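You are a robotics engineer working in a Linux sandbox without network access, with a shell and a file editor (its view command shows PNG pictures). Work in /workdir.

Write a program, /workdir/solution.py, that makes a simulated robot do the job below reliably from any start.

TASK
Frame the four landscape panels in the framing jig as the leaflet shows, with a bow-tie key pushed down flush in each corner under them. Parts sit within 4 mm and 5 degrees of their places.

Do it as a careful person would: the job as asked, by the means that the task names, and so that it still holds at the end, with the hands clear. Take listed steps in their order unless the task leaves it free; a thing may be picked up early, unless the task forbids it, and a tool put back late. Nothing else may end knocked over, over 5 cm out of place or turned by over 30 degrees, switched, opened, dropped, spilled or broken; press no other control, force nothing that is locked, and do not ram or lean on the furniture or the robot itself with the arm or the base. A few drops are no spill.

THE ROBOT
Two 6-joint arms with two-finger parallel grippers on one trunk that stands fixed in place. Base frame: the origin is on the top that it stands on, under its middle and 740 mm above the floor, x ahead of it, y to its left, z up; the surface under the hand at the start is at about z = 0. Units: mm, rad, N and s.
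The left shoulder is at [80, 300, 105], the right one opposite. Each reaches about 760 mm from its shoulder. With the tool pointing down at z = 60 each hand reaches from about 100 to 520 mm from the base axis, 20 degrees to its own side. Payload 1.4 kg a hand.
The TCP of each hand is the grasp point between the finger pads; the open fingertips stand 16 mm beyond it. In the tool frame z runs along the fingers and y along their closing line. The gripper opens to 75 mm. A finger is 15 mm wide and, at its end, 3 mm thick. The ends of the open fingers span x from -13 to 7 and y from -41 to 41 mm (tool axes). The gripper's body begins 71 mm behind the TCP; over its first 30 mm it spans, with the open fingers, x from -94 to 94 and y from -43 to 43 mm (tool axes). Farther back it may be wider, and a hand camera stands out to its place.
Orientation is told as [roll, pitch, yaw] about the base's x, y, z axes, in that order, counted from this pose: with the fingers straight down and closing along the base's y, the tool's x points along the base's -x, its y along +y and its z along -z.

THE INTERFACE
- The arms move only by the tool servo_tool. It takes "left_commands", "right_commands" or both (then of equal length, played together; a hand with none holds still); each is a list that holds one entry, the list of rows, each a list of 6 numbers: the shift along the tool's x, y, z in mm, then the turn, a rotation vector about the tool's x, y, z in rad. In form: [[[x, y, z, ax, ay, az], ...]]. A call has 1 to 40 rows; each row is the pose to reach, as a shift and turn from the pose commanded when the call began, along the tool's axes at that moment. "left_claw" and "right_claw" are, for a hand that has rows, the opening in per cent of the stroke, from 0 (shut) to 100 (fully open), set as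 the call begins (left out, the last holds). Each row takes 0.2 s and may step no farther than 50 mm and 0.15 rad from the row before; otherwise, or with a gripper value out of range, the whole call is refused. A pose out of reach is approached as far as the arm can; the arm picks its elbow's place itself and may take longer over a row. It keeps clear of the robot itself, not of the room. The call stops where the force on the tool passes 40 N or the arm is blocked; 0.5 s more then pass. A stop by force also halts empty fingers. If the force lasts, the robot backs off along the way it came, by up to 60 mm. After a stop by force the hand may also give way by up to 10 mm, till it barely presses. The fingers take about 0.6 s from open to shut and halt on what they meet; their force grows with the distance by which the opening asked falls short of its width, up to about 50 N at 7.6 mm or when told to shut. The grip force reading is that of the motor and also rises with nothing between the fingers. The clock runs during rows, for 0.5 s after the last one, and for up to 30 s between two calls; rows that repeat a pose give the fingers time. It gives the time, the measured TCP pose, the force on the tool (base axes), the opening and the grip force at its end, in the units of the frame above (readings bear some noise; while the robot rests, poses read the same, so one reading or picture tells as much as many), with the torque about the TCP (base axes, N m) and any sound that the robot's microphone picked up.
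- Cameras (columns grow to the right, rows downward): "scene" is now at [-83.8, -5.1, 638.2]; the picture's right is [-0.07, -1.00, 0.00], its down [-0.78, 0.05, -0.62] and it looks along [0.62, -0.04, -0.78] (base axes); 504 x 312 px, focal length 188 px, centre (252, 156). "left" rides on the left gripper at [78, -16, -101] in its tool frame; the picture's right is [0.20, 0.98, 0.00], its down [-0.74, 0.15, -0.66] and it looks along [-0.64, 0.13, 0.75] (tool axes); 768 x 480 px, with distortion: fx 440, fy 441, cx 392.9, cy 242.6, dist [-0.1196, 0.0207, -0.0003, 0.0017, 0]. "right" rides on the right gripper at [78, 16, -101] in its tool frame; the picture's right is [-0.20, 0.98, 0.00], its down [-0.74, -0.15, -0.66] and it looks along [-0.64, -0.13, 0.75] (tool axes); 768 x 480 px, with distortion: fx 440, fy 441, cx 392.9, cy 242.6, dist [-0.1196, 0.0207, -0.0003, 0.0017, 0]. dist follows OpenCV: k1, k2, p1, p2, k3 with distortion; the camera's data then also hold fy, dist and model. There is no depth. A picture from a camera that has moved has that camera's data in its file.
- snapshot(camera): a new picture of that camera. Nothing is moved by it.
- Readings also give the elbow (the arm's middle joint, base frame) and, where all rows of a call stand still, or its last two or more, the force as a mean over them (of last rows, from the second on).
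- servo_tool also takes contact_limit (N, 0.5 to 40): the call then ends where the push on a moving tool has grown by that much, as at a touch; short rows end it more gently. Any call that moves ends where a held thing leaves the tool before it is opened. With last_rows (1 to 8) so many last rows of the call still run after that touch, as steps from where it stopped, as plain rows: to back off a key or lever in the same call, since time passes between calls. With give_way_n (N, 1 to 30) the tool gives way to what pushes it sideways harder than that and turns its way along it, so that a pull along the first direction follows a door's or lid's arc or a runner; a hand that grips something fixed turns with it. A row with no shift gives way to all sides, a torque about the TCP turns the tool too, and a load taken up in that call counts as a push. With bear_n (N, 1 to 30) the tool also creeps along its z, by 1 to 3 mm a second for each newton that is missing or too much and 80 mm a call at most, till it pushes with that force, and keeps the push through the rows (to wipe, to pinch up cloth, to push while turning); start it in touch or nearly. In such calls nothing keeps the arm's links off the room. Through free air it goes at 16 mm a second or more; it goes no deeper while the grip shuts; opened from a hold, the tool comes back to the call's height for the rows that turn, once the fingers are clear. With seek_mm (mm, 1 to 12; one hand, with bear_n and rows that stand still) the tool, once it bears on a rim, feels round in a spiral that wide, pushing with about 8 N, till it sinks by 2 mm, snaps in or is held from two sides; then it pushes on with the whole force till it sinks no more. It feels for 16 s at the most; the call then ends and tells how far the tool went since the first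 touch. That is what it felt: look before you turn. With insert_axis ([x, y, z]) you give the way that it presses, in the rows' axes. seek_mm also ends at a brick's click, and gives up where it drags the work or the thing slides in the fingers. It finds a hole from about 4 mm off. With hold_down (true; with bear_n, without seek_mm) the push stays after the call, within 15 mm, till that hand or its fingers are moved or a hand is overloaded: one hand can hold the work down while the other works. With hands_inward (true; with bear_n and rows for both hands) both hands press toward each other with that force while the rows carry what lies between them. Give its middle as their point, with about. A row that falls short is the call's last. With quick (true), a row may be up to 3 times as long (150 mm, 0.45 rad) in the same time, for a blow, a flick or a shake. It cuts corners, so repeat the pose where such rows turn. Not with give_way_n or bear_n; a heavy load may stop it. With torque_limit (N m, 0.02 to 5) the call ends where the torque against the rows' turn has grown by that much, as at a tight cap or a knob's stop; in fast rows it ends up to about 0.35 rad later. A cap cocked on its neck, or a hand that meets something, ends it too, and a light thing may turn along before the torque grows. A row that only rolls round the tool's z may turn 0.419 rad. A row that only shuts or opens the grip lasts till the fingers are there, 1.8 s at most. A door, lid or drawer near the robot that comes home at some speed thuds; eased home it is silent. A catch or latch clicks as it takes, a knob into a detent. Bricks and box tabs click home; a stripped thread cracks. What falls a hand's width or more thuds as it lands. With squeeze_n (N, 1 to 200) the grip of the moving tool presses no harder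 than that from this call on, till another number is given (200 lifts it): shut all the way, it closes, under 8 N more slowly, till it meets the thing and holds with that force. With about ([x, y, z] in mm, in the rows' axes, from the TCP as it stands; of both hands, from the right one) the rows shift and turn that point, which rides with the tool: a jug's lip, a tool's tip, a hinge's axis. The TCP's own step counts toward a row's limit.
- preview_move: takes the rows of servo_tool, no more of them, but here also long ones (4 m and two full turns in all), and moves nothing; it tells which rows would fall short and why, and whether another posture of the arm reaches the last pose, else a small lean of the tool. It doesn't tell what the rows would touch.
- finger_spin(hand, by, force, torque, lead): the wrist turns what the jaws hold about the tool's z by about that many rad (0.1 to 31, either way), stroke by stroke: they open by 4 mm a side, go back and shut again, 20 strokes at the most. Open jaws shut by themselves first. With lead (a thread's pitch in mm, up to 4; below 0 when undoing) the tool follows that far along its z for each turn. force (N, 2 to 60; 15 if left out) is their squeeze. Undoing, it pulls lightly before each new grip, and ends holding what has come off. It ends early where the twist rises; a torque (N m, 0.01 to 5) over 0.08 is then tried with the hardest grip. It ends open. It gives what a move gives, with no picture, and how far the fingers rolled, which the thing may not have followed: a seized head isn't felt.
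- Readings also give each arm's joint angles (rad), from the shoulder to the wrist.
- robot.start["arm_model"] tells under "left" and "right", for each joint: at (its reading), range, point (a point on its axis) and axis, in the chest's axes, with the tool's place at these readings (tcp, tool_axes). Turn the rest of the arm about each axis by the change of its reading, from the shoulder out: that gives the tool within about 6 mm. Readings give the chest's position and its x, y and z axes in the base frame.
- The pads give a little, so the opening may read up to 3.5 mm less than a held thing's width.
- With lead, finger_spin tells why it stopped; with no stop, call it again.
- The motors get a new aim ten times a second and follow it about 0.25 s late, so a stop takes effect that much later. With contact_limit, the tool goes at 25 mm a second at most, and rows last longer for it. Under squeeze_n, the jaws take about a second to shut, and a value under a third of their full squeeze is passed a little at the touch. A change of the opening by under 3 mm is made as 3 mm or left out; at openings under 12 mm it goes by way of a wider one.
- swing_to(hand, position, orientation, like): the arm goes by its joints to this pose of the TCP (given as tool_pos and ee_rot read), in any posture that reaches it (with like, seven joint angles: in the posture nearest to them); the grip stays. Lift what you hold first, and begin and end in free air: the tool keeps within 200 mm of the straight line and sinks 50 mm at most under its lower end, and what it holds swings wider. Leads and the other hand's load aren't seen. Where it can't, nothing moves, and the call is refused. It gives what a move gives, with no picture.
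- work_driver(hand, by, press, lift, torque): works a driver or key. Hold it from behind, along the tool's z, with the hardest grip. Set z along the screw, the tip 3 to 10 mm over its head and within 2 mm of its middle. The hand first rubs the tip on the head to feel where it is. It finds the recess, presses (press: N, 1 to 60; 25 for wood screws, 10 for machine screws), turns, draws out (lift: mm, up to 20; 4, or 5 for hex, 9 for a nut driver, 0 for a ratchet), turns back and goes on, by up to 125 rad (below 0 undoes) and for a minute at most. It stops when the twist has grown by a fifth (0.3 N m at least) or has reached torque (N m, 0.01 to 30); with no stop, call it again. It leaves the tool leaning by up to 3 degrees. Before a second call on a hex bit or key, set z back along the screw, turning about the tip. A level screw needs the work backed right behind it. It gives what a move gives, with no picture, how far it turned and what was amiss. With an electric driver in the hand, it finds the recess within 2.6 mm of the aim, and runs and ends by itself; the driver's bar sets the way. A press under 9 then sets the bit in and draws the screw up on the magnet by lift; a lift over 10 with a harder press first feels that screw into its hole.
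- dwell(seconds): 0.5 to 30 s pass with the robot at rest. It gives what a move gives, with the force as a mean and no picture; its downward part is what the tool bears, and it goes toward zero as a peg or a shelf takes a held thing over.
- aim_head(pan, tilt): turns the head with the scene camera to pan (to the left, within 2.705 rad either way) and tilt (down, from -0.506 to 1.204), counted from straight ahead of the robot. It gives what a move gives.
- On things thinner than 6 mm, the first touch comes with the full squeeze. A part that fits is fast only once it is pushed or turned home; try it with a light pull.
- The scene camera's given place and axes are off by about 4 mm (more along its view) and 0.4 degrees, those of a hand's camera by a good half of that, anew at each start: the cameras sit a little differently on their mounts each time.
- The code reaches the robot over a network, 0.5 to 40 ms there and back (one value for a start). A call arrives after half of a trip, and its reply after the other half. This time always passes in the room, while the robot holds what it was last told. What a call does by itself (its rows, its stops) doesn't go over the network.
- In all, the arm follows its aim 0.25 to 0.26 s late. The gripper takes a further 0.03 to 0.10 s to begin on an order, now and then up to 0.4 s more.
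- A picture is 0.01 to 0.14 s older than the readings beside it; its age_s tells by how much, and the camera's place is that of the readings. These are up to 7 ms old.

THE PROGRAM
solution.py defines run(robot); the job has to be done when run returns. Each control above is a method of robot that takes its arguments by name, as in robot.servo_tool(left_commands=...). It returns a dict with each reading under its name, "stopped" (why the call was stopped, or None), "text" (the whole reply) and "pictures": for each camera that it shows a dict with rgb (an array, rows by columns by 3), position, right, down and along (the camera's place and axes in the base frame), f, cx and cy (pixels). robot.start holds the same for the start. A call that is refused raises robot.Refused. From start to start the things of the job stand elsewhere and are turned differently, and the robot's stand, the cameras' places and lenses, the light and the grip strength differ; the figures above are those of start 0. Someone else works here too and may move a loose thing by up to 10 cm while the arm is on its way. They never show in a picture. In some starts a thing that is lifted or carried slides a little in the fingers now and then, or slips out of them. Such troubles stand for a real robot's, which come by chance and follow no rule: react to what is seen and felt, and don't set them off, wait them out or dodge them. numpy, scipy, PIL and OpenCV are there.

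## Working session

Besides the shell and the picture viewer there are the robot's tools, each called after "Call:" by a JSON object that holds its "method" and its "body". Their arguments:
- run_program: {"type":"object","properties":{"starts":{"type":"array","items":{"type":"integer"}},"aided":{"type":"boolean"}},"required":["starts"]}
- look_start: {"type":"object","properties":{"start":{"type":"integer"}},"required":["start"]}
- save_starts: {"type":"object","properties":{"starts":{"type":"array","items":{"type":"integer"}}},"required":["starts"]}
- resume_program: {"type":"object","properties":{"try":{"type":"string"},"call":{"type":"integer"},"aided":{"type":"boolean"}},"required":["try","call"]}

Start 0 reads:
t: 0.0
left_tool_pos: [392.1, 295.8, 113.3]
left_ee_rot: [-0.005, 0.037, 0.003]
left_force: [0.2, 0.0, -0.5]
left_ft_torque: [0.0, 0.0, 0.02]
left_grip_width: 75.0
left_finger_force: 0.1
left_joint angles: [0.007, 0.44, 0.0, 1.339, 1.398, 1.564, 0.01]
left_elbow: [193.0, 299.1, 343.9]
right_tool_pos: [396.8, -295.2, 119.0]
right_ee_rot: [0.007, 0.033, 0.0]
right_force: [-0.4, 0.7, 0.3]
right_ft_torque: [0.02, -0.02, -0.01]
right_grip_width: 75.0
right_finger_force: 0.1
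right_joint angles: [0.009, 0.459, 0.0, 1.29, 1.428, 1.564, 0.01]
right_elbow: [197.1, -299.1, 342.1]
chest position: [0.1, 0.0, 105.2]
chest axes: [[1.0, 0.0, 0.0], [0.0, 1.0, 0.0], [0.0, 0.0, 1.0]]
head pan, tilt: [-0.068, 0.899]
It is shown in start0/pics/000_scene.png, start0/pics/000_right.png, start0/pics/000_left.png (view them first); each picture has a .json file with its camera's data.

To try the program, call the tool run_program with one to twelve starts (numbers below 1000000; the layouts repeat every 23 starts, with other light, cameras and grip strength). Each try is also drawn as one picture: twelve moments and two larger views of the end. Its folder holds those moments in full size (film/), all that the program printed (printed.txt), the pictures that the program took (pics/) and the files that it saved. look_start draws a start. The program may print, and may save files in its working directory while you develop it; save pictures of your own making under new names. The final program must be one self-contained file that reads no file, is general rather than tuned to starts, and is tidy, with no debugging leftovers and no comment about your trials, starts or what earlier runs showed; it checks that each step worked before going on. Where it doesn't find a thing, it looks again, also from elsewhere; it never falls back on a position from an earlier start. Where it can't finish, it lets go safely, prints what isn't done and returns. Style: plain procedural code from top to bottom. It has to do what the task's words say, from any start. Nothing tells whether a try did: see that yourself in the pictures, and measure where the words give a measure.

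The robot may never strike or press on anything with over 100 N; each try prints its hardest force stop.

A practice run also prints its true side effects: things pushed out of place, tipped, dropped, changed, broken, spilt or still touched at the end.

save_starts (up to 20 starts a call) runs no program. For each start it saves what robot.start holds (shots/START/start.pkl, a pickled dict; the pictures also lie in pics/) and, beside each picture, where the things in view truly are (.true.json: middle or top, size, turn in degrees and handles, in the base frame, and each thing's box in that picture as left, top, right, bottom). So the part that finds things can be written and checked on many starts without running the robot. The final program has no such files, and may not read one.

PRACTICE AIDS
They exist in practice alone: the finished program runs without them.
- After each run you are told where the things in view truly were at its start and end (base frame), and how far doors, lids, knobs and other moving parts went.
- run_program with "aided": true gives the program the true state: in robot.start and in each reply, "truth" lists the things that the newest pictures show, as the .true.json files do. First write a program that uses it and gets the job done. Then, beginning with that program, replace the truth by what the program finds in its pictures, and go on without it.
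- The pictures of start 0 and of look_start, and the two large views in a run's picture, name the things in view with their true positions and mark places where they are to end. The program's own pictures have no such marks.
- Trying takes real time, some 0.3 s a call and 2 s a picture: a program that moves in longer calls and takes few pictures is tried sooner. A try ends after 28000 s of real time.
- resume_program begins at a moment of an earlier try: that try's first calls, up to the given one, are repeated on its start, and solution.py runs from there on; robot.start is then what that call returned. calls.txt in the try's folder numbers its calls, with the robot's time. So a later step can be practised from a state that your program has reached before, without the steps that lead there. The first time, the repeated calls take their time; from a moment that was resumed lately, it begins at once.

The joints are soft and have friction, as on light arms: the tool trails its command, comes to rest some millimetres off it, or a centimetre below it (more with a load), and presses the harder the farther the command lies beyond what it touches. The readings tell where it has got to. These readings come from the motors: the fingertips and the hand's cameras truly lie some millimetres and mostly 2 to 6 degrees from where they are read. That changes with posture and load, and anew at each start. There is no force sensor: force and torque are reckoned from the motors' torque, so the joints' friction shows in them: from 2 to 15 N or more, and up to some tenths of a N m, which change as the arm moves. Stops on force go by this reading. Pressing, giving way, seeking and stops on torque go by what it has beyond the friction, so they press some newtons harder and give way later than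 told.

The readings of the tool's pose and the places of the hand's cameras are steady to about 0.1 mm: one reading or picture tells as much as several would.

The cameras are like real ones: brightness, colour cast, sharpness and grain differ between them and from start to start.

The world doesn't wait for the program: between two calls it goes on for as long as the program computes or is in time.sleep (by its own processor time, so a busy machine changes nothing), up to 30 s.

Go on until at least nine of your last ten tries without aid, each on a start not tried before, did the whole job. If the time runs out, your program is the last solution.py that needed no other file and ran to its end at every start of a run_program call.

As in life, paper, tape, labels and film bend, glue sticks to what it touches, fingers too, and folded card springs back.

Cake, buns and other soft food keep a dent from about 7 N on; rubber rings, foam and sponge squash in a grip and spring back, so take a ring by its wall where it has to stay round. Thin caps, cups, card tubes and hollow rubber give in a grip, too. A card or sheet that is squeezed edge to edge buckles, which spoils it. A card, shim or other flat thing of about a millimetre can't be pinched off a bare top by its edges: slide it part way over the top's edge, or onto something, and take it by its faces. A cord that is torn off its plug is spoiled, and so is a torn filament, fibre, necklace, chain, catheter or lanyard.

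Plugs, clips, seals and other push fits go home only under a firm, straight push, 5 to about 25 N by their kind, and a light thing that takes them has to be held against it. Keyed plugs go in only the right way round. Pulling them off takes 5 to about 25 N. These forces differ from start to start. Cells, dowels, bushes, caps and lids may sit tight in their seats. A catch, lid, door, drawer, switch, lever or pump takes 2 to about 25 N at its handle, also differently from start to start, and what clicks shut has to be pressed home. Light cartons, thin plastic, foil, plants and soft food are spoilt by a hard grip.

```bash
cd /workdir; ls -laR . | head -50; for f in start0/pics/*.json; do echo $f; cat $f; echo; done; nproc; free -g; python3 -V
```

```text
.:
total 16
drwxr-xr-x  4 agent agent 4096 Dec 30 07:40 .
drwxr-xr-x 22 root  root  4096 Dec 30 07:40 ..
drwxr-xr-x  2 agent agent 4096 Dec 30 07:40 pics
drwxr-xr-x  3 agent agent 4096 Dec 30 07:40 start0

./pics:
total 8
drwxr-xr-x 2 agent agent 4096 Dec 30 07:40 .
drwxr-xr-x 4 agent agent 4096 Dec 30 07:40 ..

./start0:
total 12
drwxr-xr-x 3 agent agent 4096 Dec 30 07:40 .
drwxr-xr-x 4 agent agent 4096 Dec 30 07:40 ..
drwxr-xr-x 2 agent agent 4096 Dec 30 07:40 pics

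./start0/pics:
total 1176
drwxr-xr-x 2 agent agent   4096 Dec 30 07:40 .
drwxr-xr-x 3 agent agent   4096 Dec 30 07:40 ..
-rw-r--r-- 1 agent agent    273 Jan  1  1970 000_left.json
-rw-r--r-- 1 agent agent 486370 Jan  1  1970 000_left.png
-rw-r--r-- 1 agent agent    273 Jan  1  1970 000_right.json
-rw-r--r-- 1 agent agent 397795 Jan  1  1970 000_right.png
-rw-r--r-- 1 agent agent    194 Jan  1  1970 000_scene.json
-rw-r--r-- 1 agent agent 292194 Jan  1  1970 000_scene.png
start0/pics/000_left.json
{"position": [317.1, 281.2, 216.9], "right": [-0.2055, 0.9786, 0.0008], "down": [0.7599, 0.159, 0.6302], "along": [0.6166, 0.1302, -0.7764], "f": 440.0, "cx": 392.9, "cy": 242.6, "fy": 441.0, "dist": [-0.1196, 0.0207, -0.0003, 0.0017, 0], "model": "radial", "age_s": 0.045}
start0/pics/000_right.json
{"position": [322.7, -280.0, 221.7], "right": [0.204, 0.979, 0.0007], "down": [0.7584, -0.1585, 0.6322], "along": [0.619, -0.1284, -0.7748], "f": 440.0, "cx": 392.9, "cy": 242.6, "fy": 441.0, "dist": [-0.1196, 0.0207, -0.0003, 0.0017, 0], "model": "radial", "age_s": 0.049}
start0/pics/000_scene.json
{"position": [-83.8, -5.1, 638.2], "right": [-0.068, -0.9977, 0.0], "down": [-0.7805, 0.0532, -0.6229], "along": [0.6215, -0.0424, -0.7823], "f": 188.3, "cx": 252.0, "cy": 156.0, "age_s": 0.027}
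2
               total        used        free      shared  buff/cache   available
Mem:               3           0           3           0           0           3
Swap:              0           0           0
Python 3.13.15
```

View /workdir/start0/pics/000_scene.png

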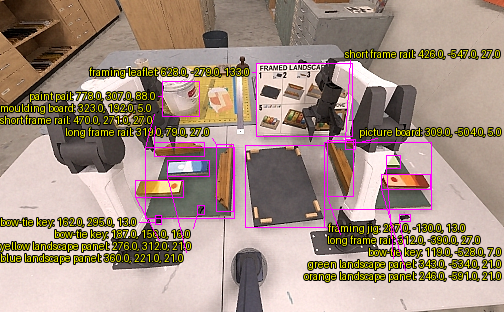

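View /workdir/start0/pics/000_right.png

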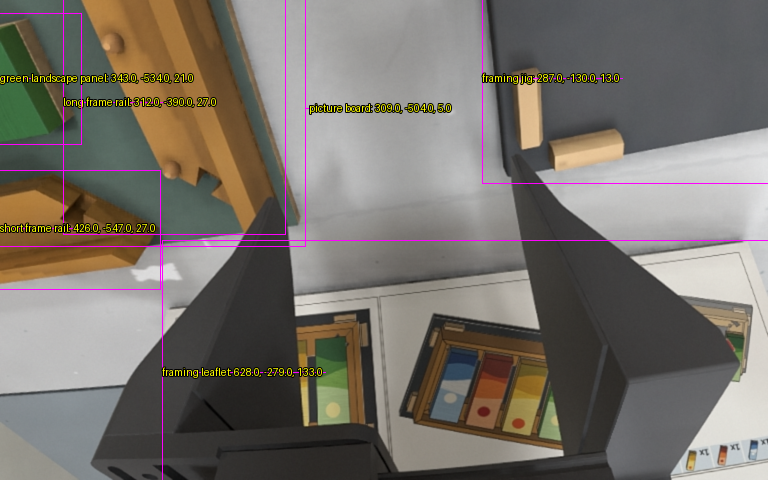

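View /workdir/start0/pics/000_left.png

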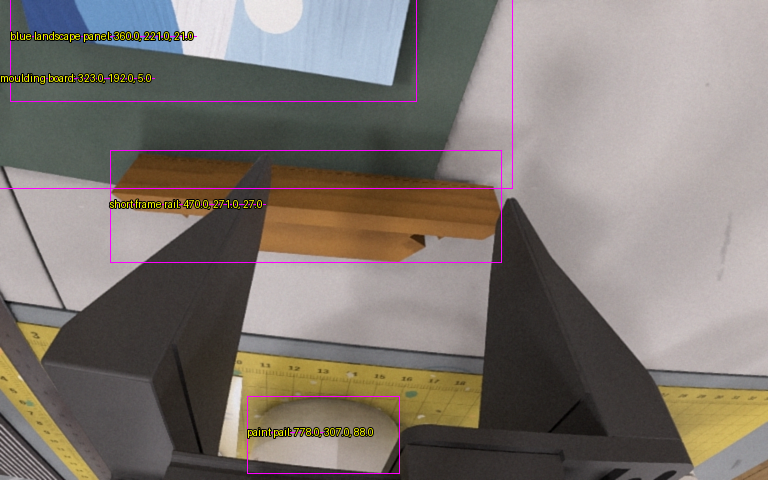

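Call:
{"method": "save_starts", "body": {"starts": [0,1,2,3,4,5,6,7,8,9,10,11]}}

```text
shots/0: start.pkl, pics/000_scene.true.json, pics/000_right.true.json, pics/000_left.true.json
shots/1: start.pkl, pics/000_scene.true.json, pics/000_right.true.json, pics/000_left.true.json
shots/2: start.pkl, pics/000_scene.true.json, pics/000_right.true.json, pics/000_left.true.json
shots/3: start.pkl, pics/000_scene.true.json, pics/000_right.true.json, pics/000_left.true.json
shots/4: start.pkl, pics/000_scene.true.json, pics/000_right.true.json, pics/000_left.true.json
shots/5: start.pkl, pics/000_scene.true.json, pics/000_right.true.json, pics/000_left.true.json
shots/6: start.pkl, pics/000_scene.true.json, pics/000_right.true.json, pics/000_left.true.json
shots/7: start.pkl, pics/000_scene.true.json, pics/000_right.true.json, pics/000_left.true.json
shots/8: start.pkl, pics/000_scene.true.json, pics/000_right.true.json, pics/000_left.true.json
shots/9: start.pkl, pics/000_scene.true.json, pics/000_right.true.json, pics/000_left.true.json
shots/10: start.pkl, pics/000_scene.true.json, pics/000_right.true.json, pics/000_left.true.json
shots/11: start.pkl, pics/000_scene.true.json, pics/000_right.true.json, pics/000_left.true.json
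```

Call:
{"method": "look_start", "body": {"start": 1}}

```text
t: 0.0
left_tool_pos: [397.0, 295.5, 118.2]
left_ee_rot: [-0.007, 0.016, 0.003]
left_force: [0.9, -0.6, -0.6]
left_ft_torque: [-0.02, 0.02, 0.03]
left_grip_width: 75.0
left_finger_force: 0.1
left_joint angles: [0.007, 0.442, 0.0, 1.312, 1.403, 1.564, 0.01]
left_elbow: [193.0, 299.1, 344.0]
right_tool_pos: [397.8, -295.5, 118.8]
right_ee_rot: [0.007, 0.028, -0.004]
right_force: [0.0, 0.0, 0.6]
right_ft_torque: [0.0, -0.04, 0.03]
right_grip_width: 75.0
right_finger_force: 0.0
right_joint angles: [0.009, 0.459, 0.0, 1.29, 1.422, 1.564, 0.012]
right_elbow: [196.9, -299.0, 342.3]
chest position: [0.1, 0.1, 105.0]
chest axes: [[1.0, 0.0, 0.0], [0.0, 1.0, 0.0], [0.0, 0.0, 1.0]]
head pan, tilt: [-0.141, 1.07]
pictures: runs/002_start1/pics/000_scene.png, runs/002_start1/pics/000_right.png, runs/002_start1/pics/000_left.png
```

```bash
cd /workdir; ls shots/0 shots/0/pics; cat shots/0/pics/000_scene.true.json; echo; python3 -c "
import pickle
d=pickle.load(open('shots/0/start.pkl','rb'))
for k,v in d.items():
    if k=='pictures':
        for c,p in v.items(): print(c,{a:(b.shape if a=='rgb' else b) for a,b in p.items()})
    else: print(k,repr(v))
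"
```

```text
shots/0:
pics
start.pkl

shots/0/pics:
000_left.json
000_left.png
000_left.true.json
000_right.json
000_right.png
000_right.true.json
000_scene.json
000_scene.png
000_scene.true.json
{"time_s": 0.0, "things": [{"name": "framing jig", "centre": [287.0, -130.0, 13.0], "size": [324.0, 234.0, 26.0], "yaw": 3.0, "tilt": 0, "foot_top_z": [0.0, 26.0], "box": [245, 145, 324, 227]}, {"name": "long frame rail", "centre": [319.0, 79.0, 27.0], "size": [286.0, 48.0, 36.0], "yaw": -2.0, "tilt": 0, "foot_top_z": [9.0, 45.0], "box": [216, 144, 233, 211]}, {"name": "short frame rail", "centre": [470.0, 271.0, 27.0], "size": [196.0, 48.0, 36.0], "yaw": -86.0, "tilt": 0, "foot_top_z": [9.0, 45.0], "box": [154, 142, 204, 156]}, {"name": "bow-tie key", "centre": [187.0, 156.0, 16.0], "size": [24.0, 14.0, 15.0], "yaw": 151.0, "tilt": 0, "foot_top_z": [9.0, 24.0], "box": [197, 205, 204, 214]}, {"name": "bow-tie key", "centre": [162.0, 295.0, 13.0], "size": [24.0, 14.0, 15.0], "yaw": -174.0, "tilt": 44, "foot_top_z": [-1.0, 28.0], "box": [155, 215, 161, 224]}, {"name": "long frame rail", "centre": [312.0, -390.0, 27.0], "size": [286.0, 48.0, 36.0], "yaw": 178.0, "tilt": 0, "foot_top_z": [9.0, 45.0], "box": [327, 140, 353, 196]}, {"name": "short frame rail", "centre": [426.0, -547.0, 27.0], "size": [196.0, 48.0, 36.0], "yaw": 88.0, "tilt": 0, "foot_top_z": [9.0, 45.0], "box": [345, 139, 355, 149]}, {"name": "bow-tie key", "centre": [119.0, -528.0, 7.0], "size": [24.0, 14.0, 15.0], "yaw": -81.0, "tilt": 0, "foot_top_z": [0.0, 15.0], "box": [399, 214, 410, 221]}, {"name": "green landscape panel", "centre": [343.0, -534.0, 21.0], "size": [50.0, 152.0, 24.0], "yaw": 175.0, "tilt": 0, "foot_top_z": [9.0, 33.0], "box": [386, 155, 400, 168]}, {"name": "yellow landscape panel", "centre":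 [276.0, 312.0, 21.0], "size": [50.0, 152.0, 24.0], "yaw": 179.0, "tilt": 0, "foot_top_z": [9.0, 33.0], "box": [135, 180, 183, 197]}, {"name": "orange landscape panel", "centre": [246.0, -591.0, 21.0], "size": [50.0, 152.0, 24.0], "yaw": -5.0, "tilt": 0, "foot_top_z": [9.0, 33.0], "box": [381, 174, 430, 189]}, {"name": "blue landscape panel", "centre": [360.0, 221.0, 21.0], "size": [50.0, 152.0, 24.0], "yaw": 1.0, "tilt": 0, "foot_top_z": [9.0, 33.0], "box": [167, 160, 209, 176]}, {"name": "moulding board", "centre": [323.0, 192.0, 5.0], "size": [290.0, 310.0, 9.0], "yaw": -92.0, "tilt": 0, "foot_top_z": [0.0, 9.0], "box": [145, 147, 234, 218]}, {"name": "framing leaflet", "centre": [628.0, -279.0, 133.0], "size": [420.0, 193.0, 265.0], "yaw": -92.0, "tilt": 0, "foot_top_z": [0.0, 265.0], "box": [256, 63, 352, 136]}, {"name": "picture board", "centre": [309.0, -504.0, 5.0], "size": [290.0, 310.0, 9.0], "yaw": -92.0, "tilt": 0, "foot_top_z": [0.0, 9.0], "box": [324, 142, 431, 209]}, {"name": "paint pail", "centre": [778.0, 307.0, 88.0], "size": [174.0, 170.0, 172.0], "yaw": 12.0, "tilt": 0, "foot_top_z": [2.0, 174.0], "box": [162, 81, 199, 116]}]}
stopped None
text 't: 0.0\nleft_tool_pos: [392.1, 295.8, 113.3]\nleft_ee_rot: [-0.005, 0.037, 0.003]\nleft_force: [0.2, 0.0, -0.5]\nleft_ft_torque: [0.0, 0.0, 0.02]\nleft_grip_width: 75.0\nleft_finger_force: 0.1\nleft_joint angles: [0.007, 0.44, 0.0, 1.339, 1.398, 1.564, 0.01]\nleft_elbow: [193.0, 299.1, 343.9]\nright_tool_pos: [396.8, -295.2, 119.0]\nright_ee_rot: [0.007, 0.033, 0.0]\nright_force: [-0.4, 0.7, 0.3]\nright_ft_torque: [0.02, -0.02, -0.01]\nright_grip_width: 75.0\nright_finger_force: 0.1\nright_joint angles: [0.009, 0.459, 0.0, 1.29, 1.428, 1.564, 0.01]\nright_elbow: [197.1, -299.1, 342.1]\nchest position: [0.1, 0.0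, 105.2]\nchest axes: [[1.0, 0.0, 0.0], [0.0, 1.0, 0.0], [0.0, 0.0, 1.0]]\nhead pan, tilt: [-0.068, 0.899]'
t 0.0
left_tool_pos [392.1, 295.8, 113.3]
left_ee_rot [-0.005, 0.037, 0.003]
left_force [0.2, 0.0, -0.5]
left_ft_torque [0.0, 0.0, 0.02]
left_grip_width 75.0
left_finger_force 0.1
left_joint angles [0.007, 0.44, 0.0, 1.339, 1.398, 1.564, 0.01]
left_elbow [193.0, 299.1, 343.9]
right_tool_pos [396.8, -295.2, 119.0]
right_ee_rot [0.007, 0.033, 0.0]
right_force [-0.4, 0.7, 0.3]
right_ft_torque [0.02, -0.02, -0.01]
right_grip_width 75.0
right_finger_force 0.1
right_joint angles [0.009, 0.459, 0.0, 1.29, 1.428, 1.564, 0.01]
right_elbow [197.1, -299.1, 342.1]
chest position [0.1, 0.0, 105.2]
chest axes [[1.0, 0.0, 0.0], [0.0, 1.0, 0.0], [0.0, 0.0, 1.0]]
head pan, tilt [-0.068, 0.899]
scene {'position': array([-83.8,  -5.1, 638.2]), 'right': array([-0.068 , -0.9977,  0.    ]), 'down': array([-0.7805,  0.0532, -0.6229]), 'along': array([ 0.6215, -0.0424, -0.7823]), 'f': 188.3, 'cx': 252.0, 'cy': 156.0, 'age_s': 0.027, 'rgb': (312, 504, 3)}
right {'position': array([ 322.7, -280. ,  221.7]), 'right': array([2.04e-01, 9.79e-01, 7.00e-04]), 'down': array([ 0.7584, -0.1585,  0.6322]), 'along': array([ 0.619 , -0.1284, -0.7748]), 'f': 440.0, 'cx': 392.9, 'cy': 242.6, 'fy': 441.0, 'dist': array([-0.1196,  0.0207, -0.0003,  0.0017,  0.    ]), 'model': 'radial', 'age_s': 0.049, 'rgb': (480, 768, 3)}
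left {'position': array([317.1, 281.2, 216.9]), 'right': array([-2.055e-01,  9.786e-01,  8.000e-04]), 'down': array([0.7599, 0.159 , 0.6302]), 'along': array([ 0.6166,  0.1302, -0.7764]), 'f': 440.0, 'cx': 392.9, 'cy': 242.6, 'fy': 441.0, 'dist': array([-0.1196,  0.0207, -0.0003,  0.0017,  0.    ]), 'model': 'radial', 'age_s': 0.045, 'rgb': (480, 768, 3)}
arm_model {'left': {'at': [0.00785, 0.44035, 0.0, 1.33832, 1.39871, 1.56451, 0.01047], 'range': [[-2.58309, 3.01942], [-1.53589, 2.05949], [0.0, 0.0], [0.03491, 3.05433], [-1.53589, 1.53589], [0.03491, 3.10669], [-2.05949, 2.05949]], 'point': [[60.0, 300.0, -40.9], [80.0, 299.8, 0.0], [80.0, 299.8, 0.0], [192.5, 298.9, 238.9], [444.6, 297.0, 247.0], [481.4, 296.7, 171.6], [440.7, 296.8, 137.8]], 'axis': [[0.0, 0.0, -1.0], [0.0078, 1.0, 0.0], [0.0, 0.0, 0.0], [0.0078, 1.0, 0.0], [0.0078, 1.0, 0.0], [0.9993, -0.0078, -0.0358], [0.0358, 0.0061, 0.9993]], 'slides': [False, False, False, False, False, False, False], 'tcp': [392.0, 295.9, 8.4], 'tool_axes': [[-0.9994, -0.0027, 0.0359], [-0.0029, 1.0, -0.006], [-0.0358, -0.0061, -0.9993]]}, 'right': {'at': [0.00942, 0.45815, 0.0, 1.28927, 1.42681, 1.56312, 0.0103], 'range': [[-2.58309, 3.01942], [-1.53589, 2.05949], [0.0, 0.0], [0.03491, 3.05433], [-1.53589, 1.53589], [0.03491, 3.10669], [-2.05949, 2.05949]], 'point': [[60.0, -300.0, -40.9], [80.0, -299.8, 0.0], [80.0, -299.8, 0.0], [196.8, -298.7, 236.8], [448.5, -296.3, 252.8], [485.5, -296.0, 177.6], [444.9, -296.1, 143.6]], 'axis': [[0.0, 0.0, 1.0], [-0.0095, 1.0, 0.0], [0.0, 0.0, 0.0], [-0.0095, 1.0, 0.0], [-0.0095, 1.0, 0.0], [-0.9994, -0.0095, 0.0326], [-0.0327, 0.0074, -0.9994]], 'slides': [False, False, False, False, False, False, False], 'tcp': [396.7, -295.1, 14.1], 'tool_axes': [[-0.9995, 0.0008, 0.0327], [0.001, 1.0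, 0.0074], [-0.0327, 0.0074, -0.9994]]}}
```

View /workdir/runs/002_start1/pics/000_scene.png

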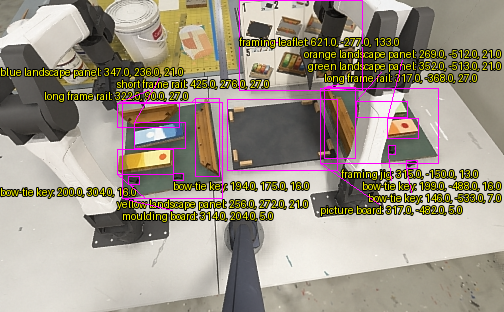

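Call:
{"method": "save_starts", "body": {"starts": [12,13,14,15,16,17,18,19,20,21,22]}}

```text
shots/12: start.pkl, pics/000_scene.true.json, pics/000_right.true.json, pics/000_left.true.json
shots/13: start.pkl, pics/000_scene.true.json, pics/000_right.true.json, pics/000_left.true.json
shots/14: start.pkl, pics/000_scene.true.json, pics/000_right.true.json, pics/000_left.true.json
shots/15: start.pkl, pics/000_scene.true.json, pics/000_right.true.json, pics/000_left.true.json
shots/16: start.pkl, pics/000_scene.true.json, pics/000_right.true.json, pics/000_left.true.json
shots/17: start.pkl, pics/000_scene.true.json, pics/000_right.true.json, pics/000_left.true.json
shots/18: start.pkl, pics/000_scene.true.json, pics/000_right.true.json, pics/000_left.true.json
shots/19: start.pkl, pics/000_scene.true.json, pics/000_right.true.json, pics/000_left.true.json
shots/20: start.pkl, pics/000_scene.true.json, pics/000_right.true.json, pics/000_left.true.json
shots/21: start.pkl, pics/000_scene.true.json, pics/000_right.true.json, pics/000_left.true.json
shots/22: start.pkl, pics/000_scene.true.json, pics/000_right.true.json, pics/000_left.true.json
```

```bash
cd /workdir; cat > tab.py <<'E'
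import json,sys
for s in range(23):
    d={}
    for c in ['scene','left','right']:
        for t in json.load(open(f'shots/{s}/pics/000_{c}.true.json'))['things']:
            d[(t['name'],tuple(t['centre']))]=t
    print('start',s)
    for k in sorted(d):
        t=d[k]; print('   ',t['name'][:24].ljust(24),t['centre'],t['yaw'],t['tilt'], t['size'] if s<1 or 'panel' not in t['name'] and 'rail' not in t['name'] and 'key' not in t['name'] and 'jig' not in t['name'] and 'board' not in t['name'] else '', {a:b for a,b in t.items() if a not in('name','centre','yaw','tilt','size','box','foot_top_z')} or '')
E
python3 tab.py
```

```text
start 0
    blue landscape panel     [360.0, 221.0, 21.0] 1.0 0 [50.0, 152.0, 24.0] 
    bow-tie key              [119.0, -528.0, 7.0] -81.0 0 [24.0, 14.0, 15.0] 
    bow-tie key              [162.0, 295.0, 13.0] -174.0 44 [24.0, 14.0, 15.0] 
    bow-tie key              [187.0, 156.0, 16.0] 151.0 0 [24.0, 14.0, 15.0] 
    framing jig              [287.0, -130.0, 13.0] 3.0 0 [324.0, 234.0, 26.0] 
    framing leaflet          [628.0, -279.0, 133.0] -92.0 0 [420.0, 193.0, 265.0] 
    green landscape panel    [343.0, -534.0, 21.0] 175.0 0 [50.0, 152.0, 24.0] 
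    long frame rail          [312.0, -390.0, 27.0] 178.0 0 [286.0, 48.0, 36.0] 
    long frame rail          [319.0, 79.0, 27.0] -2.0 0 [286.0, 48.0, 36.0] 
    moulding board           [323.0, 192.0, 5.0] -92.0 0 [290.0, 310.0, 9.0] 
    orange landscape panel   [246.0, -591.0, 21.0] -5.0 0 [50.0, 152.0, 24.0] 
    paint pail               [778.0, 307.0, 88.0] 12.0 0 [174.0, 170.0, 172.0] 
    picture board            [309.0, -504.0, 5.0] -92.0 0 [290.0, 310.0, 9.0] 
    short frame rail         [426.0, -547.0, 27.0] 88.0 0 [196.0, 48.0, 36.0] 
    short frame rail         [470.0, 271.0, 27.0] -86.0 0 [196.0, 48.0, 36.0] 
    yellow landscape panel   [276.0, 312.0, 21.0] 179.0 0 [50.0, 152.0, 24.0] 
start 1
    blue landscape panel     [347.0, 236.0, 21.0] 7.0 0  
    bow-tie key              [146.0, -533.0, 7.0] -74.0 0  
    bow-tie key              [194.0, 175.0, 16.0] -96.0 0  
    bow-tie key              [199.0, -488.0, 16.0] -25.0 0  
    bow-tie key              [200.0, 304.0, 16.0] 65.0 0  
    framing jig              [315.0, -150.0, 13.0] -90.0 0  
    framing leaflet          [621.0, -277.0, 133.0] -90.0 0 [420.0, 193.0, 265.0] 
    green landscape panel    [352.0, -513.0, 21.0] 177.0 0  
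    long frame rail          [317.0, -368.0, 27.0] 180.0 0  
    long frame rail          [322.0, 90.0, 27.0] 4.0 0  
    moulding board           [314.0, 204.0, 5.0] -86.0 0  
    orange landscape panel   [269.0, -512.0, 21.0] -179.0 0  
    picture board            [317.0, -482.0, 5.0] -90.0 0  
    short frame rail         [425.0, 276.0, 27.0] 94.0 0  
    short frame rail         [452.0, -562.0, 27.0] 86.0 0  
    yellow landscape panel   [256.0, 272.0, 21.0] -178.0 0  
start 2
    blue landscape panel     [342.0, 284.0, 21.0] 8.0 0  
    bow-tie key              [173.0, -558.0, 16.0] 80.0 0  
    bow-tie key              [173.0, 185.0, 16.0] -13.0 0  
    bow-tie key              [274.0, -614.0, 7.0] -48.0 0  
    framing jig              [315.0, -100.0, 13.0] -90.0 0  
    framing leaflet          [614.0, -243.0, 133.0] -88.0 0 [420.0, 193.0, 265.0] 
    green landscape panel    [359.0, -467.0, 21.0] 179.0 0  
    long frame rail          [319.0, -325.0, 27.0] -178.0 0  
    long frame rail          [320.0, 138.0, 27.0] 5.0 0  
    moulding board           [309.0, 251.0, 5.0] -85.0 0  
    orange landscape panel   [276.0, -470.0, 21.0] -177.0 0  
    paint pail               [778.0, 357.0, 88.0] 12.0 0 [174.0, 170.0, 172.0] 
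    picture board            [323.0, -439.0, 5.0] -88.0 0  
    short frame rail         [423.0, 302.0, 27.0] 95.0 0  
    short frame rail         [442.0, -474.0, 27.0] 92.0 0  
    yellow landscape panel   [259.0, 277.0, 21.0] 4.0 0  
start 3
    blue landscape panel     [350.0, 210.0, 21.0] 3.0 0  
    bow-tie key              [124.0, -29.0, 7.0] 63.0 0  
    bow-tie key              [166.0, -590.0, 16.0] 126.0 0  
    bow-tie key              [254.0, 356.0, 7.0] 0.0 180  
    bow-tie key              [316.0, -615.0, 16.0] 42.0 0  
    framing jig              [315.0, -150.0, 13.0] -90.0 0  
    framing leaflet          [613.0, -330.0, 133.0] -87.0 0 [420.0, 193.0, 265.0] 
    green landscape panel    [350.0, -510.0, 21.0] 177.0 0  
    long frame rail          [315.0, -366.0, 27.0] 180.0 0  
    long frame rail          [315.0, 66.0, 27.0] 0.0 0  
    moulding board           [315.0, 180.0, 5.0] -90.0 0  
    orange landscape panel   [222.0, -480.0, 21.0] -41.0 0  
    picture board            [315.0, -480.0, 5.0] -90.0 0  
    short frame rail         [433.0, 220.0, 27.0] 90.0 0  
    short frame rail         [444.0, -585.0, 27.0] 79.0 0  
    yellow landscape panel   [267.0, 210.0, 21.0] -1.0 0  
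start 4
    blue landscape panel     [332.0, 228.0, 21.0] 6.0 0  
    bow-tie key              [100.0, -14.0, 7.0] -168.0 0  
    bow-tie key              [114.0, -577.0, 7.0] 33.0 0  
    bow-tie key              [167.0, -438.0, 16.0] 103.0 0  
    bow-tie key              [180.0, 328.0, 16.0] 59.0 0  
    framing jig              [315.0, -150.0, 13.0] -90.0 0  
    green landscape panel    [350.0, -509.0, 21.0] 176.0 0  
    long frame rail          [305.0, 82.0, 27.0] 3.0 0  
    long frame rail          [319.0, -364.0, 27.0] 179.0 0  
    moulding board           [299.0, 196.0, 5.0] -87.0 0  
    orange landscape panel   [267.0, -507.0, 21.0] 180.0 0  
    paint pail lid           [778.0, 307.0, 171.0] 12.0 0 [188.0, 188.0, 17.0] 
    picture board            [316.0, -478.0, 5.0] -91.0 0  
    short frame rail         [414.0, 242.0, 27.0] 93.0 0  
    short frame rail         [433.0, -521.0, 27.0] 89.0 0  
    yellow landscape panel   [249.0, 223.0, 21.0] 2.0 0  
start 5
    blue landscape panel     [333.0, 265.0, 21.0] -7.0 0  
    bow-tie key              [151.0, -549.0, 16.0] 19.0 0  
    bow-tie key              [153.0, -468.0, 16.0] -3.0 0  
    bow-tie key              [191.0, 159.0, 16.0] 33.0 0  
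    bow-tie key              [217.0, 333.0, 16.0] 168.0 0  
    framing jig              [315.0, -150.0, 13.0] -90.0 0  
    framing leaflet          [629.0, -293.0, 133.0] -88.0 0 [420.0, 193.0, 265.0] 
    green landscape panel    [328.0, -532.0, 21.0] 173.0 0  
    long frame rail          [297.0, 88.0, 27.0] -1.0 0  
    long frame rail          [303.0, -386.0, 27.0] 176.0 0  
    moulding board           [299.0, 202.0, 5.0] -91.0 0  
    orange landscape panel   [214.0, -608.0, 21.0] -9.0 0  
    picture board            [295.0, -500.0, 5.0] -94.0 0  
    short frame rail         [410.0, -547.0, 27.0] 86.0 0  
    short frame rail         [417.0, 240.0, 27.0] 89.0 0  
    yellow landscape panel   [251.0, 233.0, 21.0] -2.0 0  
start 6
    blue landscape panel     [350.0, 210.0, 21.0] 3.0 0  
    bow-tie key              [131.0, -39.0, 7.0] 109.0 0  
    bow-tie key              [141.0, -625.0, 7.0] -15.0 0  
    bow-tie key              [169.0, 305.0, 16.0] 138.0 0  
    framing jig              [315.0, -150.0, 13.0] -90.0 0  
    framing leaflet          [606.0, -303.0, 133.0] -92.0 0 [420.0, 193.0, 265.0] 
    green landscape panel    [351.0, -522.0, 21.0] 175.0 0  
    long frame rail          [315.0, 66.0, 27.0] 0.0 0  
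    long frame rail          [322.0, -377.0, 27.0] 178.0 0  
    moulding board           [315.0, 180.0, 5.0] -90.0 0  
    orange landscape panel   [274.0, -555.0, 21.0] 2.0 0  
    paint pail               [778.0, 307.0, 88.0] 12.0 0 [174.0, 170.0, 172.0] 
    picture board            [317.0, -491.0, 5.0] -92.0 0  
    short frame rail         [424.0, 253.0, 27.0] -90.0 0  
    short frame rail         [454.0, -529.0, 27.0] 88.0 0  
    yellow landscape panel   [250.0, 241.0, 21.0] -179.0 0  
start 7
    blue landscape panel     [350.0, 264.0, 21.0] 7.0 0  
    bow-tie key              [132.0, 40.0, 7.0] -54.0 0  
    bow-tie key              [143.0, -509.0, 7.0] 95.0 0  
    bow-tie key              [187.0, 344.0, 16.0] -90.0 0  
    bow-tie key              [346.0, -588.0, 13.0] 114.0 42  
    framing jig              [315.0, -100.0, 13.0] -90.0 0  
    green landscape panel    [363.0, -446.0, 21.0] 170.0 0  
    long frame rail          [318.0, -323.0, 27.0] -177.0 0  
    long frame rail          [324.0, 118.0, 27.0] 4.0 0  
    moulding board           [317.0, 232.0, 5.0] -86.0 0  
    orange landscape panel   [276.0, -469.0, 21.0] -176.0 0  
    paint pail               [778.0, 357.0, 88.0] 12.0 0 [174.0, 170.0, 172.0] 
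    picture board            [323.0, -437.0, 5.0] -87.0 0  
    short frame rail         [432.0, 279.0, 27.0] 94.0 0  
    short frame rail         [443.0, -471.0, 27.0] 93.0 0  
    yellow landscape panel   [267.0, 259.0, 21.0] 3.0 0  
start 8
    blue landscape panel     [350.0, 231.0, 21.0] 1.0 0  
    bow-tie key              [119.0, -597.0, 7.0] -11.0 0  
    bow-tie key              [161.0, -463.0, 16.0] 33.0 0  
    bow-tie key              [164.0, 15.0, 7.0] 148.0 0  
    bow-tie key              [212.0, 305.0, 16.0] -149.0 0  
    framing jig              [315.0, -150.0, 13.0] -90.0 0  
    framing leaflet          [627.0, -292.0, 133.0] -91.0 0 [420.0, 193.0, 265.0] 
    green landscape panel    [350.0, -510.0, 21.0] 177.0 0  
    long frame rail          [310.0, 88.0, 27.0] -2.0 0  
    long frame rail          [315.0, -366.0, 27.0] 180.0 0  
    moulding board           [314.0, 202.0, 5.0] -92.0 0  
    orange landscape panel   [248.0, -628.0, 21.0] 165.0 6  
    picture board            [315.0, -480.0, 5.0] -90.0 0  
    short frame rail         [487.0, 279.0, 25.0] -62.0 9  
    short frame rail         [492.0, -553.0, 25.0] -3.0 4  
    yellow landscape panel   [267.0, 234.0, 21.0] -3.0 0  
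start 9
    blue landscape panel     [350.0, 210.0, 21.0] 3.0 0  
    bow-tie key              [143.0, -40.0, 7.0] -18.0 0  
    bow-tie key              [153.0, -475.0, 13.0] 24.0 43  
    bow-tie key              [165.0, 306.0, 16.0] -179.0 0  
    bow-tie key              [196.0, -600.0, 16.0] -7.0 0  
    framing jig              [315.0, -150.0, 13.0] -90.0 0  
    framing leaflet          [600.0, -311.0, 133.0] -90.0 0 [420.0, 193.0, 265.0] 
    green landscape panel    [350.0, -510.0, 21.0] 177.0 0  
    long frame rail          [315.0, -366.0, 27.0] -180.0 0  
    long frame rail          [315.0, 66.0, 27.0] 0.0 0  
    moulding board           [315.0, 180.0, 5.0] -90.0 0  
    orange landscape panel   [267.0, -510.0, 21.0] -179.0 0  
    picture board            [315.0, -480.0, 5.0] -90.0 0  
    short frame rail         [442.0, -556.0, 27.0] -76.0 0  
    short frame rail         [491.0, 215.0, 24.0] -135.0 7  
    yellow landscape panel   [249.0, 197.0, 21.0] 171.0 0  
start 10
    blue landscape panel     [350.0, 260.0, 21.0] 3.0 0  
    bow-tie key              [143.0, 296.0, 7.0] -158.0 0  
    bow-tie key              [147.0, -587.0, 7.0] 85.0 0  
    bow-tie key              [155.0, 17.0, 7.0] -163.0 0  
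    framing jig              [315.0, -100.0, 13.0] -90.0 0  
    green landscape panel    [361.0, -437.0, 21.0] 2.0 0  
    long frame rail          [315.0, -316.0, 27.0] -180.0 0  
    long frame rail          [315.0, 116.0, 27.0] 0.0 0  
    moulding board           [315.0, 230.0, 5.0] -90.0 0  
    orange landscape panel   [269.0, -490.0, 21.0] -21.0 0  
    paint pail               [778.0, 357.0, 88.0] 12.0 0 [174.0, 170.0, 172.0] 
    paint pail lid           [778.0, 357.0, 171.0] 12.0 0 [188.0, 188.0, 17.0] 
    picture board            [315.0, -430.0, 5.0] -90.0 0  
    short frame rail         [449.0, -539.0, 27.0] -89.0 0  
    short frame rail         [484.0, 278.0, 25.0] -72.0 11  
    yellow landscape panel   [269.0, 305.0, 21.0] -170.0 0  
start 11
    blue landscape panel     [327.0, 277.0, 21.0] 7.0 0  
    bow-tie key              [156.0, 269.0, 16.0] -22.0 0  
    bow-tie key              [178.0, -365.0, 16.0] 58.0 0  
    bow-tie key              [178.0, 172.0, 16.0] 11.0 0  
    bow-tie key              [203.0, -557.0, 16.0] -128.0 0  
    framing jig              [276.0, -126.0, 13.0] 174.0 0  
    green landscape panel    [345.0, -463.0, 21.0] 174.0 0  
    long frame rail          [306.0, 98.0, 27.0] 2.0 0  
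    long frame rail          [319.0, -318.0, 27.0] 177.0 0  
    moulding board           [302.0, 212.0, 5.0] -88.0 0  
    orange landscape panel   [216.0, -424.0, 21.0] 84.0 0  
    paint pail               [778.0, 357.0, 88.0] 12.0 0 [174.0, 170.0, 172.0] 
    picture board            [312.0, -431.0, 5.0] -93.0 0  
    short frame rail         [428.0, -478.0, 27.0] 87.0 0  
    short frame rail         [447.0, 291.0, 27.0] -59.0 0  
    yellow landscape panel   [253.0, 240.0, 21.0] 1.0 0  
start 12
    blue landscape panel     [350.0, 260.0, 21.0] 3.0 0  
    bow-tie key              [142.0, -484.0, 7.0] -40.0 0  
    bow-tie key              [151.0, 46.0, 7.0] 69.0 0  
    bow-tie key              [167.0, 300.0, 16.0] 3.0 0  
    bow-tie key              [206.0, -418.0, 16.0] 73.0 0  
    framing jig              [315.0, -100.0, 13.0] -90.0 0  
    green landscape panel    [350.0, -460.0, 21.0] 177.0 0  
    long frame rail          [315.0, -316.0, 27.0] -180.0 0  
    long frame rail          [430.0, 130.0, 27.0] -178.0 0  
    moulding board           [315.0, 230.0, 5.0] -90.0 0  
    orange landscape panel   [267.0, -460.0, 21.0] -179.0 0  
    paint pail               [778.0, 357.0, 88.0] 12.0 0 [174.0, 170.0, 172.0] 
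    picture board            [315.0, -430.0, 5.0] -90.0 0  
    short frame rail         [451.0, -471.0, 27.0] 90.0 0  
    short frame rail         [481.0, 302.0, 25.0] 89.0 19  
    yellow landscape panel   [267.0, 260.0, 21.0] -1.0 0  
start 13
    blue landscape panel     [350.0, 260.0, 21.0] 3.0 0  
    bow-tie key              [152.0, -554.0, 16.0] -151.0 0  
    bow-tie key              [153.0, 33.0, 7.0] -27.0 0  
    bow-tie key              [154.0, 301.0, 13.0] 136.0 38  
    bow-tie key              [286.0, -594.0, 7.0] 7.0 90  
    framing jig              [315.0, -100.0, 13.0] -90.0 0  
    framing leaflet          [606.0, -234.0, 133.0] -84.0 0 [420.0, 193.0, 265.0] 
    green landscape panel    [326.0, -467.0, 21.0] 175.0 0  
    long frame rail          [295.0, -322.0, 27.0] 178.0 0  
    long frame rail          [315.0, 116.0, 27.0] 0.0 0  
    moulding board           [315.0, 230.0, 5.0] -90.0 0  
    orange landscape panel   [243.0, -465.0, 21.0] 179.0 0  
    picture board            [292.0, -436.0, 5.0] -92.0 0  
    short frame rail         [409.0, -479.0, 27.0] 88.0 0  
    short frame rail         [433.0, 270.0, 27.0] 90.0 0  
    yellow landscape panel   [267.0, 260.0, 21.0] -1.0 0  
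start 14
    blue landscape panel     [346.0, 230.0, 21.0] 2.0 0  
    bow-tie key              [98.0, -14.0, 7.0] -148.0 0  
    bow-tie key              [165.0, -567.0, 16.0] -167.0 0  
    bow-tie key              [192.0, -469.0, 16.0] -169.0 0  
    bow-tie key              [207.0, 224.0, 16.0] -150.0 0  
    framing jig              [315.0, -150.0, 13.0] -90.0 0  
    framing leaflet          [615.0, -299.0, 133.0] -93.0 0 [420.0, 193.0, 265.0] 
    green landscape panel    [344.0, -533.0, 21.0] -178.0 0  
    long frame rail          [296.0, -393.0, 27.0] -175.0 0  
    long frame rail          [308.0, 86.0, 27.0] -1.0 0  
    moulding board           [311.0, 200.0, 5.0] -91.0 0  
    orange landscape panel   [251.0, -588.0, 21.0] 175.0 0  
    picture board            [306.0, -506.0, 5.0] -85.0 0  
    short frame rail         [427.0, -535.0, 27.0] 95.0 0  
    short frame rail         [429.0, 238.0, 27.0] 89.0 0  
    yellow landscape panel   [263.0, 231.0, 21.0] -2.0 0  
start 15
    blue landscape panel     [350.0, 210.0, 21.0] 3.0 0  
    bow-tie key              [90.0, 10.0, 7.0] 71.0 0  
    bow-tie key              [155.0, -555.0, 16.0] 87.0 0  
    bow-tie key              [235.0, 333.0, 7.0] 179.0 0  
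    framing jig              [315.0, -150.0, 13.0] -90.0 0  
    framing leaflet          [613.0, -299.0, 133.0] -90.0 0 [420.0, 193.0, 265.0] 
    green landscape panel    [335.0, -515.0, 21.0] 175.0 0  
    long frame rail          [304.0, -370.0, 27.0] 178.0 0  
    long frame rail          [315.0, 66.0, 27.0] 0.0 0  
    moulding board           [315.0, 180.0, 5.0] -90.0 0  
    orange landscape panel   [252.0, -512.0, 21.0] 179.0 0  
    paint pail               [778.0, 307.0, 88.0] 12.0 0 [174.0, 170.0, 172.0] 
    picture board            [301.0, -484.0, 5.0] -92.0 0  
    short frame rail         [418.0, -527.0, 27.0] 88.0 0  
    short frame rail         [480.0, 274.0, 26.0] 116.0 7  
    yellow landscape panel   [267.0, 210.0, 21.0] -1.0 0  
start 16
    blue landscape panel     [339.0, 222.0, 21.0] 3.0 0  
    bow-tie key              [124.0, -21.0, 7.0] -179.0 0  
    bow-tie key              [157.0, -526.0, 16.0] -126.0 0  
    bow-tie key              [183.0, 333.0, 16.0] -10.0 0  
    framing jig              [315.0, -150.0, 13.0] -90.0 0  
    framing leaflet          [613.0, -295.0, 133.0] -85.0 0 [420.0, 193.0, 265.0] 
    green landscape panel    [332.0, -536.0, 21.0] 179.0 0  
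    long frame rail          [291.0, -394.0, 27.0] -178.0 0  
    long frame rail          [305.0, 78.0, 27.0] 0.0 0  
    moulding board           [304.0, 192.0, 5.0] -90.0 0  
    orange landscape panel   [249.0, -540.0, 21.0] -177.0 0  
    paint pail               [778.0, 307.0, 88.0] 12.0 0 [174.0, 170.0, 172.0] 
    picture board            [296.0, -508.0, 5.0] -88.0 0  
    short frame rail         [415.0, -543.0, 27.0] 92.0 0  
    short frame rail         [422.0, 233.0, 27.0] 90.0 0  
    yellow landscape panel   [256.0, 222.0, 21.0] -1.0 0  
start 17
    blue landscape panel     [350.0, 210.0, 21.0] 3.0 0  
    bow-tie key              [150.0, -54.0, 7.0] -130.0 0  
    bow-tie key              [180.0, 261.0, 16.0] 160.0 0  
    bow-tie key              [199.0, -490.0, 16.0] -148.0 0  
    bow-tie key              [208.0, -569.0, 16.0] -113.0 0  
    framing jig              [315.0, -150.0, 13.0] -90.0 0  
    framing leaflet          [600.0, -278.0, 133.0] -91.0 0 [420.0, 193.0, 265.0] 
    green landscape panel    [350.0, -510.0, 21.0] 177.0 0  
    long frame rail          [315.0, -366.0, 27.0] 180.0 0  
    long frame rail          [315.0, 66.0, 27.0] 0.0 0  
    moulding board           [315.0, 180.0, 5.0] -90.0 0  
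    orange landscape panel   [267.0, -510.0, 21.0] -179.0 0  
    picture board            [315.0, -480.0, 5.0] -90.0 0  
    short frame rail         [433.0, 220.0, 27.0] 90.0 0  
    short frame rail         [497.0, -551.0, 25.0] 171.0 4  
    yellow landscape panel   [267.0, 210.0, 21.0] -1.0 0  
start 18
    blue landscape panel     [350.0, 210.0, 21.0] 3.0 0  
    bow-tie key              [185.0, 251.0, 16.0] -2.0 0  
    bow-tie key              [210.0, 168.0, 16.0] 117.0 0  
    framing jig              [273.0, -128.0, 13.0] 176.0 0  
    framing leaflet          [600.0, -280.0, 133.0] -90.0 0 [420.0, 193.0, 265.0] 
    green landscape panel    [307.0, -566.0, 21.0] 175.0 0  
    long frame rail          [315.0, 66.0, 27.0] 0.0 0  
    long frame rail          [320.0, -356.0, 27.0] -178.0 0  
    moulding board           [315.0, 180.0, 5.0] -90.0 0  
    orange landscape panel   [219.0, -484.0, 21.0] -171.0 0  
    paint pail               [778.0, 307.0, 88.0] 12.0 0 [174.0, 170.0, 172.0] 
    paint pail lid           [778.0, 307.0, 171.0] 12.0 0 [188.0, 188.0, 17.0] 
    picture board            [325.0, -470.0, 5.0] -88.0 0  
    short frame rail         [445.0, -505.0, 27.0] 92.0 0  
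    short frame rail         [455.0, 243.0, 27.0] -76.0 0  
    yellow landscape panel   [267.0, 210.0, 21.0] -1.0 0  
start 19
    blue landscape panel     [350.0, 210.0, 21.0] 3.0 0  
    bow-tie key              [140.0, 270.0, 7.0] -9.0 0  
    bow-tie key              [164.0, -614.0, 16.0] -56.0 0  
    bow-tie key              [180.0, 133.0, 16.0] -118.0 0  
    bow-tie key              [183.0, -480.0, 16.0] 15.0 0  
    framing jig              [315.0, -150.0, 13.0] -90.0 0  
    framing leaflet          [607.0, -281.0, 133.0] -85.0 0 [420.0, 193.0, 265.0] 
    green landscape panel    [350.0, -510.0, 21.0] 177.0 0  
    long frame rail          [315.0, -366.0, 27.0] -180.0 0  
    long frame rail          [315.0, 66.0, 27.0] 0.0 0  
    moulding board           [315.0, 180.0, 5.0] -90.0 0  
    orange landscape panel   [267.0, -510.0, 21.0] -179.0 0  
    picture board            [315.0, -480.0, 5.0] -90.0 0  
    short frame rail         [433.0, -520.0, 27.0] 90.0 0  
    short frame rail         [478.0, 201.0, 26.0] 128.0 6  
    yellow landscape panel   [261.0, 185.0, 21.0] 14.0 0  
start 20
    blue landscape panel     [350.0, 210.0, 21.0] 3.0 0  
    bow-tie key              [185.0, -622.0, 16.0] -116.0 0  
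    bow-tie key              [193.0, 160.0, 16.0] -100.0 0  
    bow-tie key              [201.0, 199.0, 16.0] 141.0 0  
    framing jig              [315.0, -150.0, 13.0] -90.0 0  
    framing leaflet          [601.0, -331.0, 133.0] -92.0 0 [420.0, 193.0, 265.0] 
    green landscape panel    [337.0, -516.0, 21.0] 175.0 0  
    long frame rail          [306.0, -371.0, 27.0] 178.0 0  
    long frame rail          [315.0, 66.0, 27.0] 0.0 0  
    moulding board           [315.0, 180.0, 5.0] -90.0 0  
    orange landscape panel   [254.0, -514.0, 21.0] 179.0 0  
    paint pail               [778.0, 307.0, 88.0] 12.0 0 [174.0, 170.0, 172.0] 
    picture board            [302.0, -485.0, 5.0] -92.0 0  
    short frame rail         [419.0, -528.0, 27.0] 88.0 0  
    short frame rail         [490.0, 265.0, 24.0] -111.0 9  
    yellow landscape panel   [267.0, 210.0, 21.0] -1.0 0  
start 21
    blue landscape panel     [350.0, 210.0, 21.0] 3.0 0  
    bow-tie key              [45.0, -551.0, 7.0] -7.0 0  
    bow-tie key              [163.0, 291.0, 16.0] 174.0 0  
    bow-tie key              [172.0, -514.0, 16.0] 129.0 0  
    bow-tie key              [201.0, 113.0, 16.0] 13.0 0  
    framing jig              [315.0, -150.0, 13.0] -90.0 0  
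    framing leaflet          [611.0, -280.0, 133.0] -91.0 0 [420.0, 193.0, 265.0] 
    green landscape panel    [367.0, -552.0, 21.0] 179.0 0  
    long frame rail          [315.0, 66.0, 27.0] 0.0 0  
    long frame rail          [325.0, -389.0, 27.0] 178.0 0  
    moulding board           [315.0, 180.0, 5.0] -90.0 0  
    orange landscape panel   [277.0, -573.0, 21.0] -13.0 0  
    picture board            [320.0, -502.0, 5.0] -92.0 0  
    short frame rail         [436.0, -547.0, 27.0] 88.0 0  
    short frame rail         [476.0, 213.0, 26.0] 118.0 7  
    yellow landscape panel   [267.0, 210.0, 21.0] -1.0 0  
start 22
    blue landscape panel     [346.0, 273.0, 21.0] 5.0 0  
    bow-tie key              [92.0, -497.0, 7.0] 61.0 0  
    bow-tie key              [166.0, -431.0, 16.0] -25.0 0  
    bow-tie key              [167.0, 259.0, 16.0] -144.0 0  
    bow-tie key              [199.0, 180.0, 16.0] 155.0 0  
    framing jig              [315.0, -100.0, 13.0] -90.0 0  
    green landscape panel    [350.0, -460.0, 21.0] 177.0 0  
    long frame rail          [315.0, -316.0, 27.0] -180.0 0  
    long frame rail          [315.0, 128.0, 27.0] 2.0 0  
    moulding board           [312.0, 242.0, 5.0] -88.0 0  
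    orange landscape panel   [267.0, -460.0, 21.0] -179.0 0  
    paint pail               [778.0, 357.0, 88.0] 12.0 0 [174.0, 170.0, 172.0] 
    picture board            [315.0, -430.0, 5.0] -90.0 0  
    short frame rail         [433.0, -470.0, 27.0] 90.0 0  
    short frame rail         [473.0, 292.0, 26.0] 129.0 6  
    yellow landscape panel   [263.0, 271.0, 21.0] 1.0 0  
```

```bash
cd /workdir; python3 -c "
from PIL import Image
im=Image.open('shots/0/pics/000_scene.png'); im.resize((1512,936),Image.LANCZOS).save('pics/a.png')
W=Image.new('RGB',(504*4,312*3))
for i in range(12): W.paste(Image.open(f'shots/{i}/pics/000_scene.png'),((i%4)*504,(i//4)*312))
W.save('pics/b.png')
"
```

```text
(no output)
```

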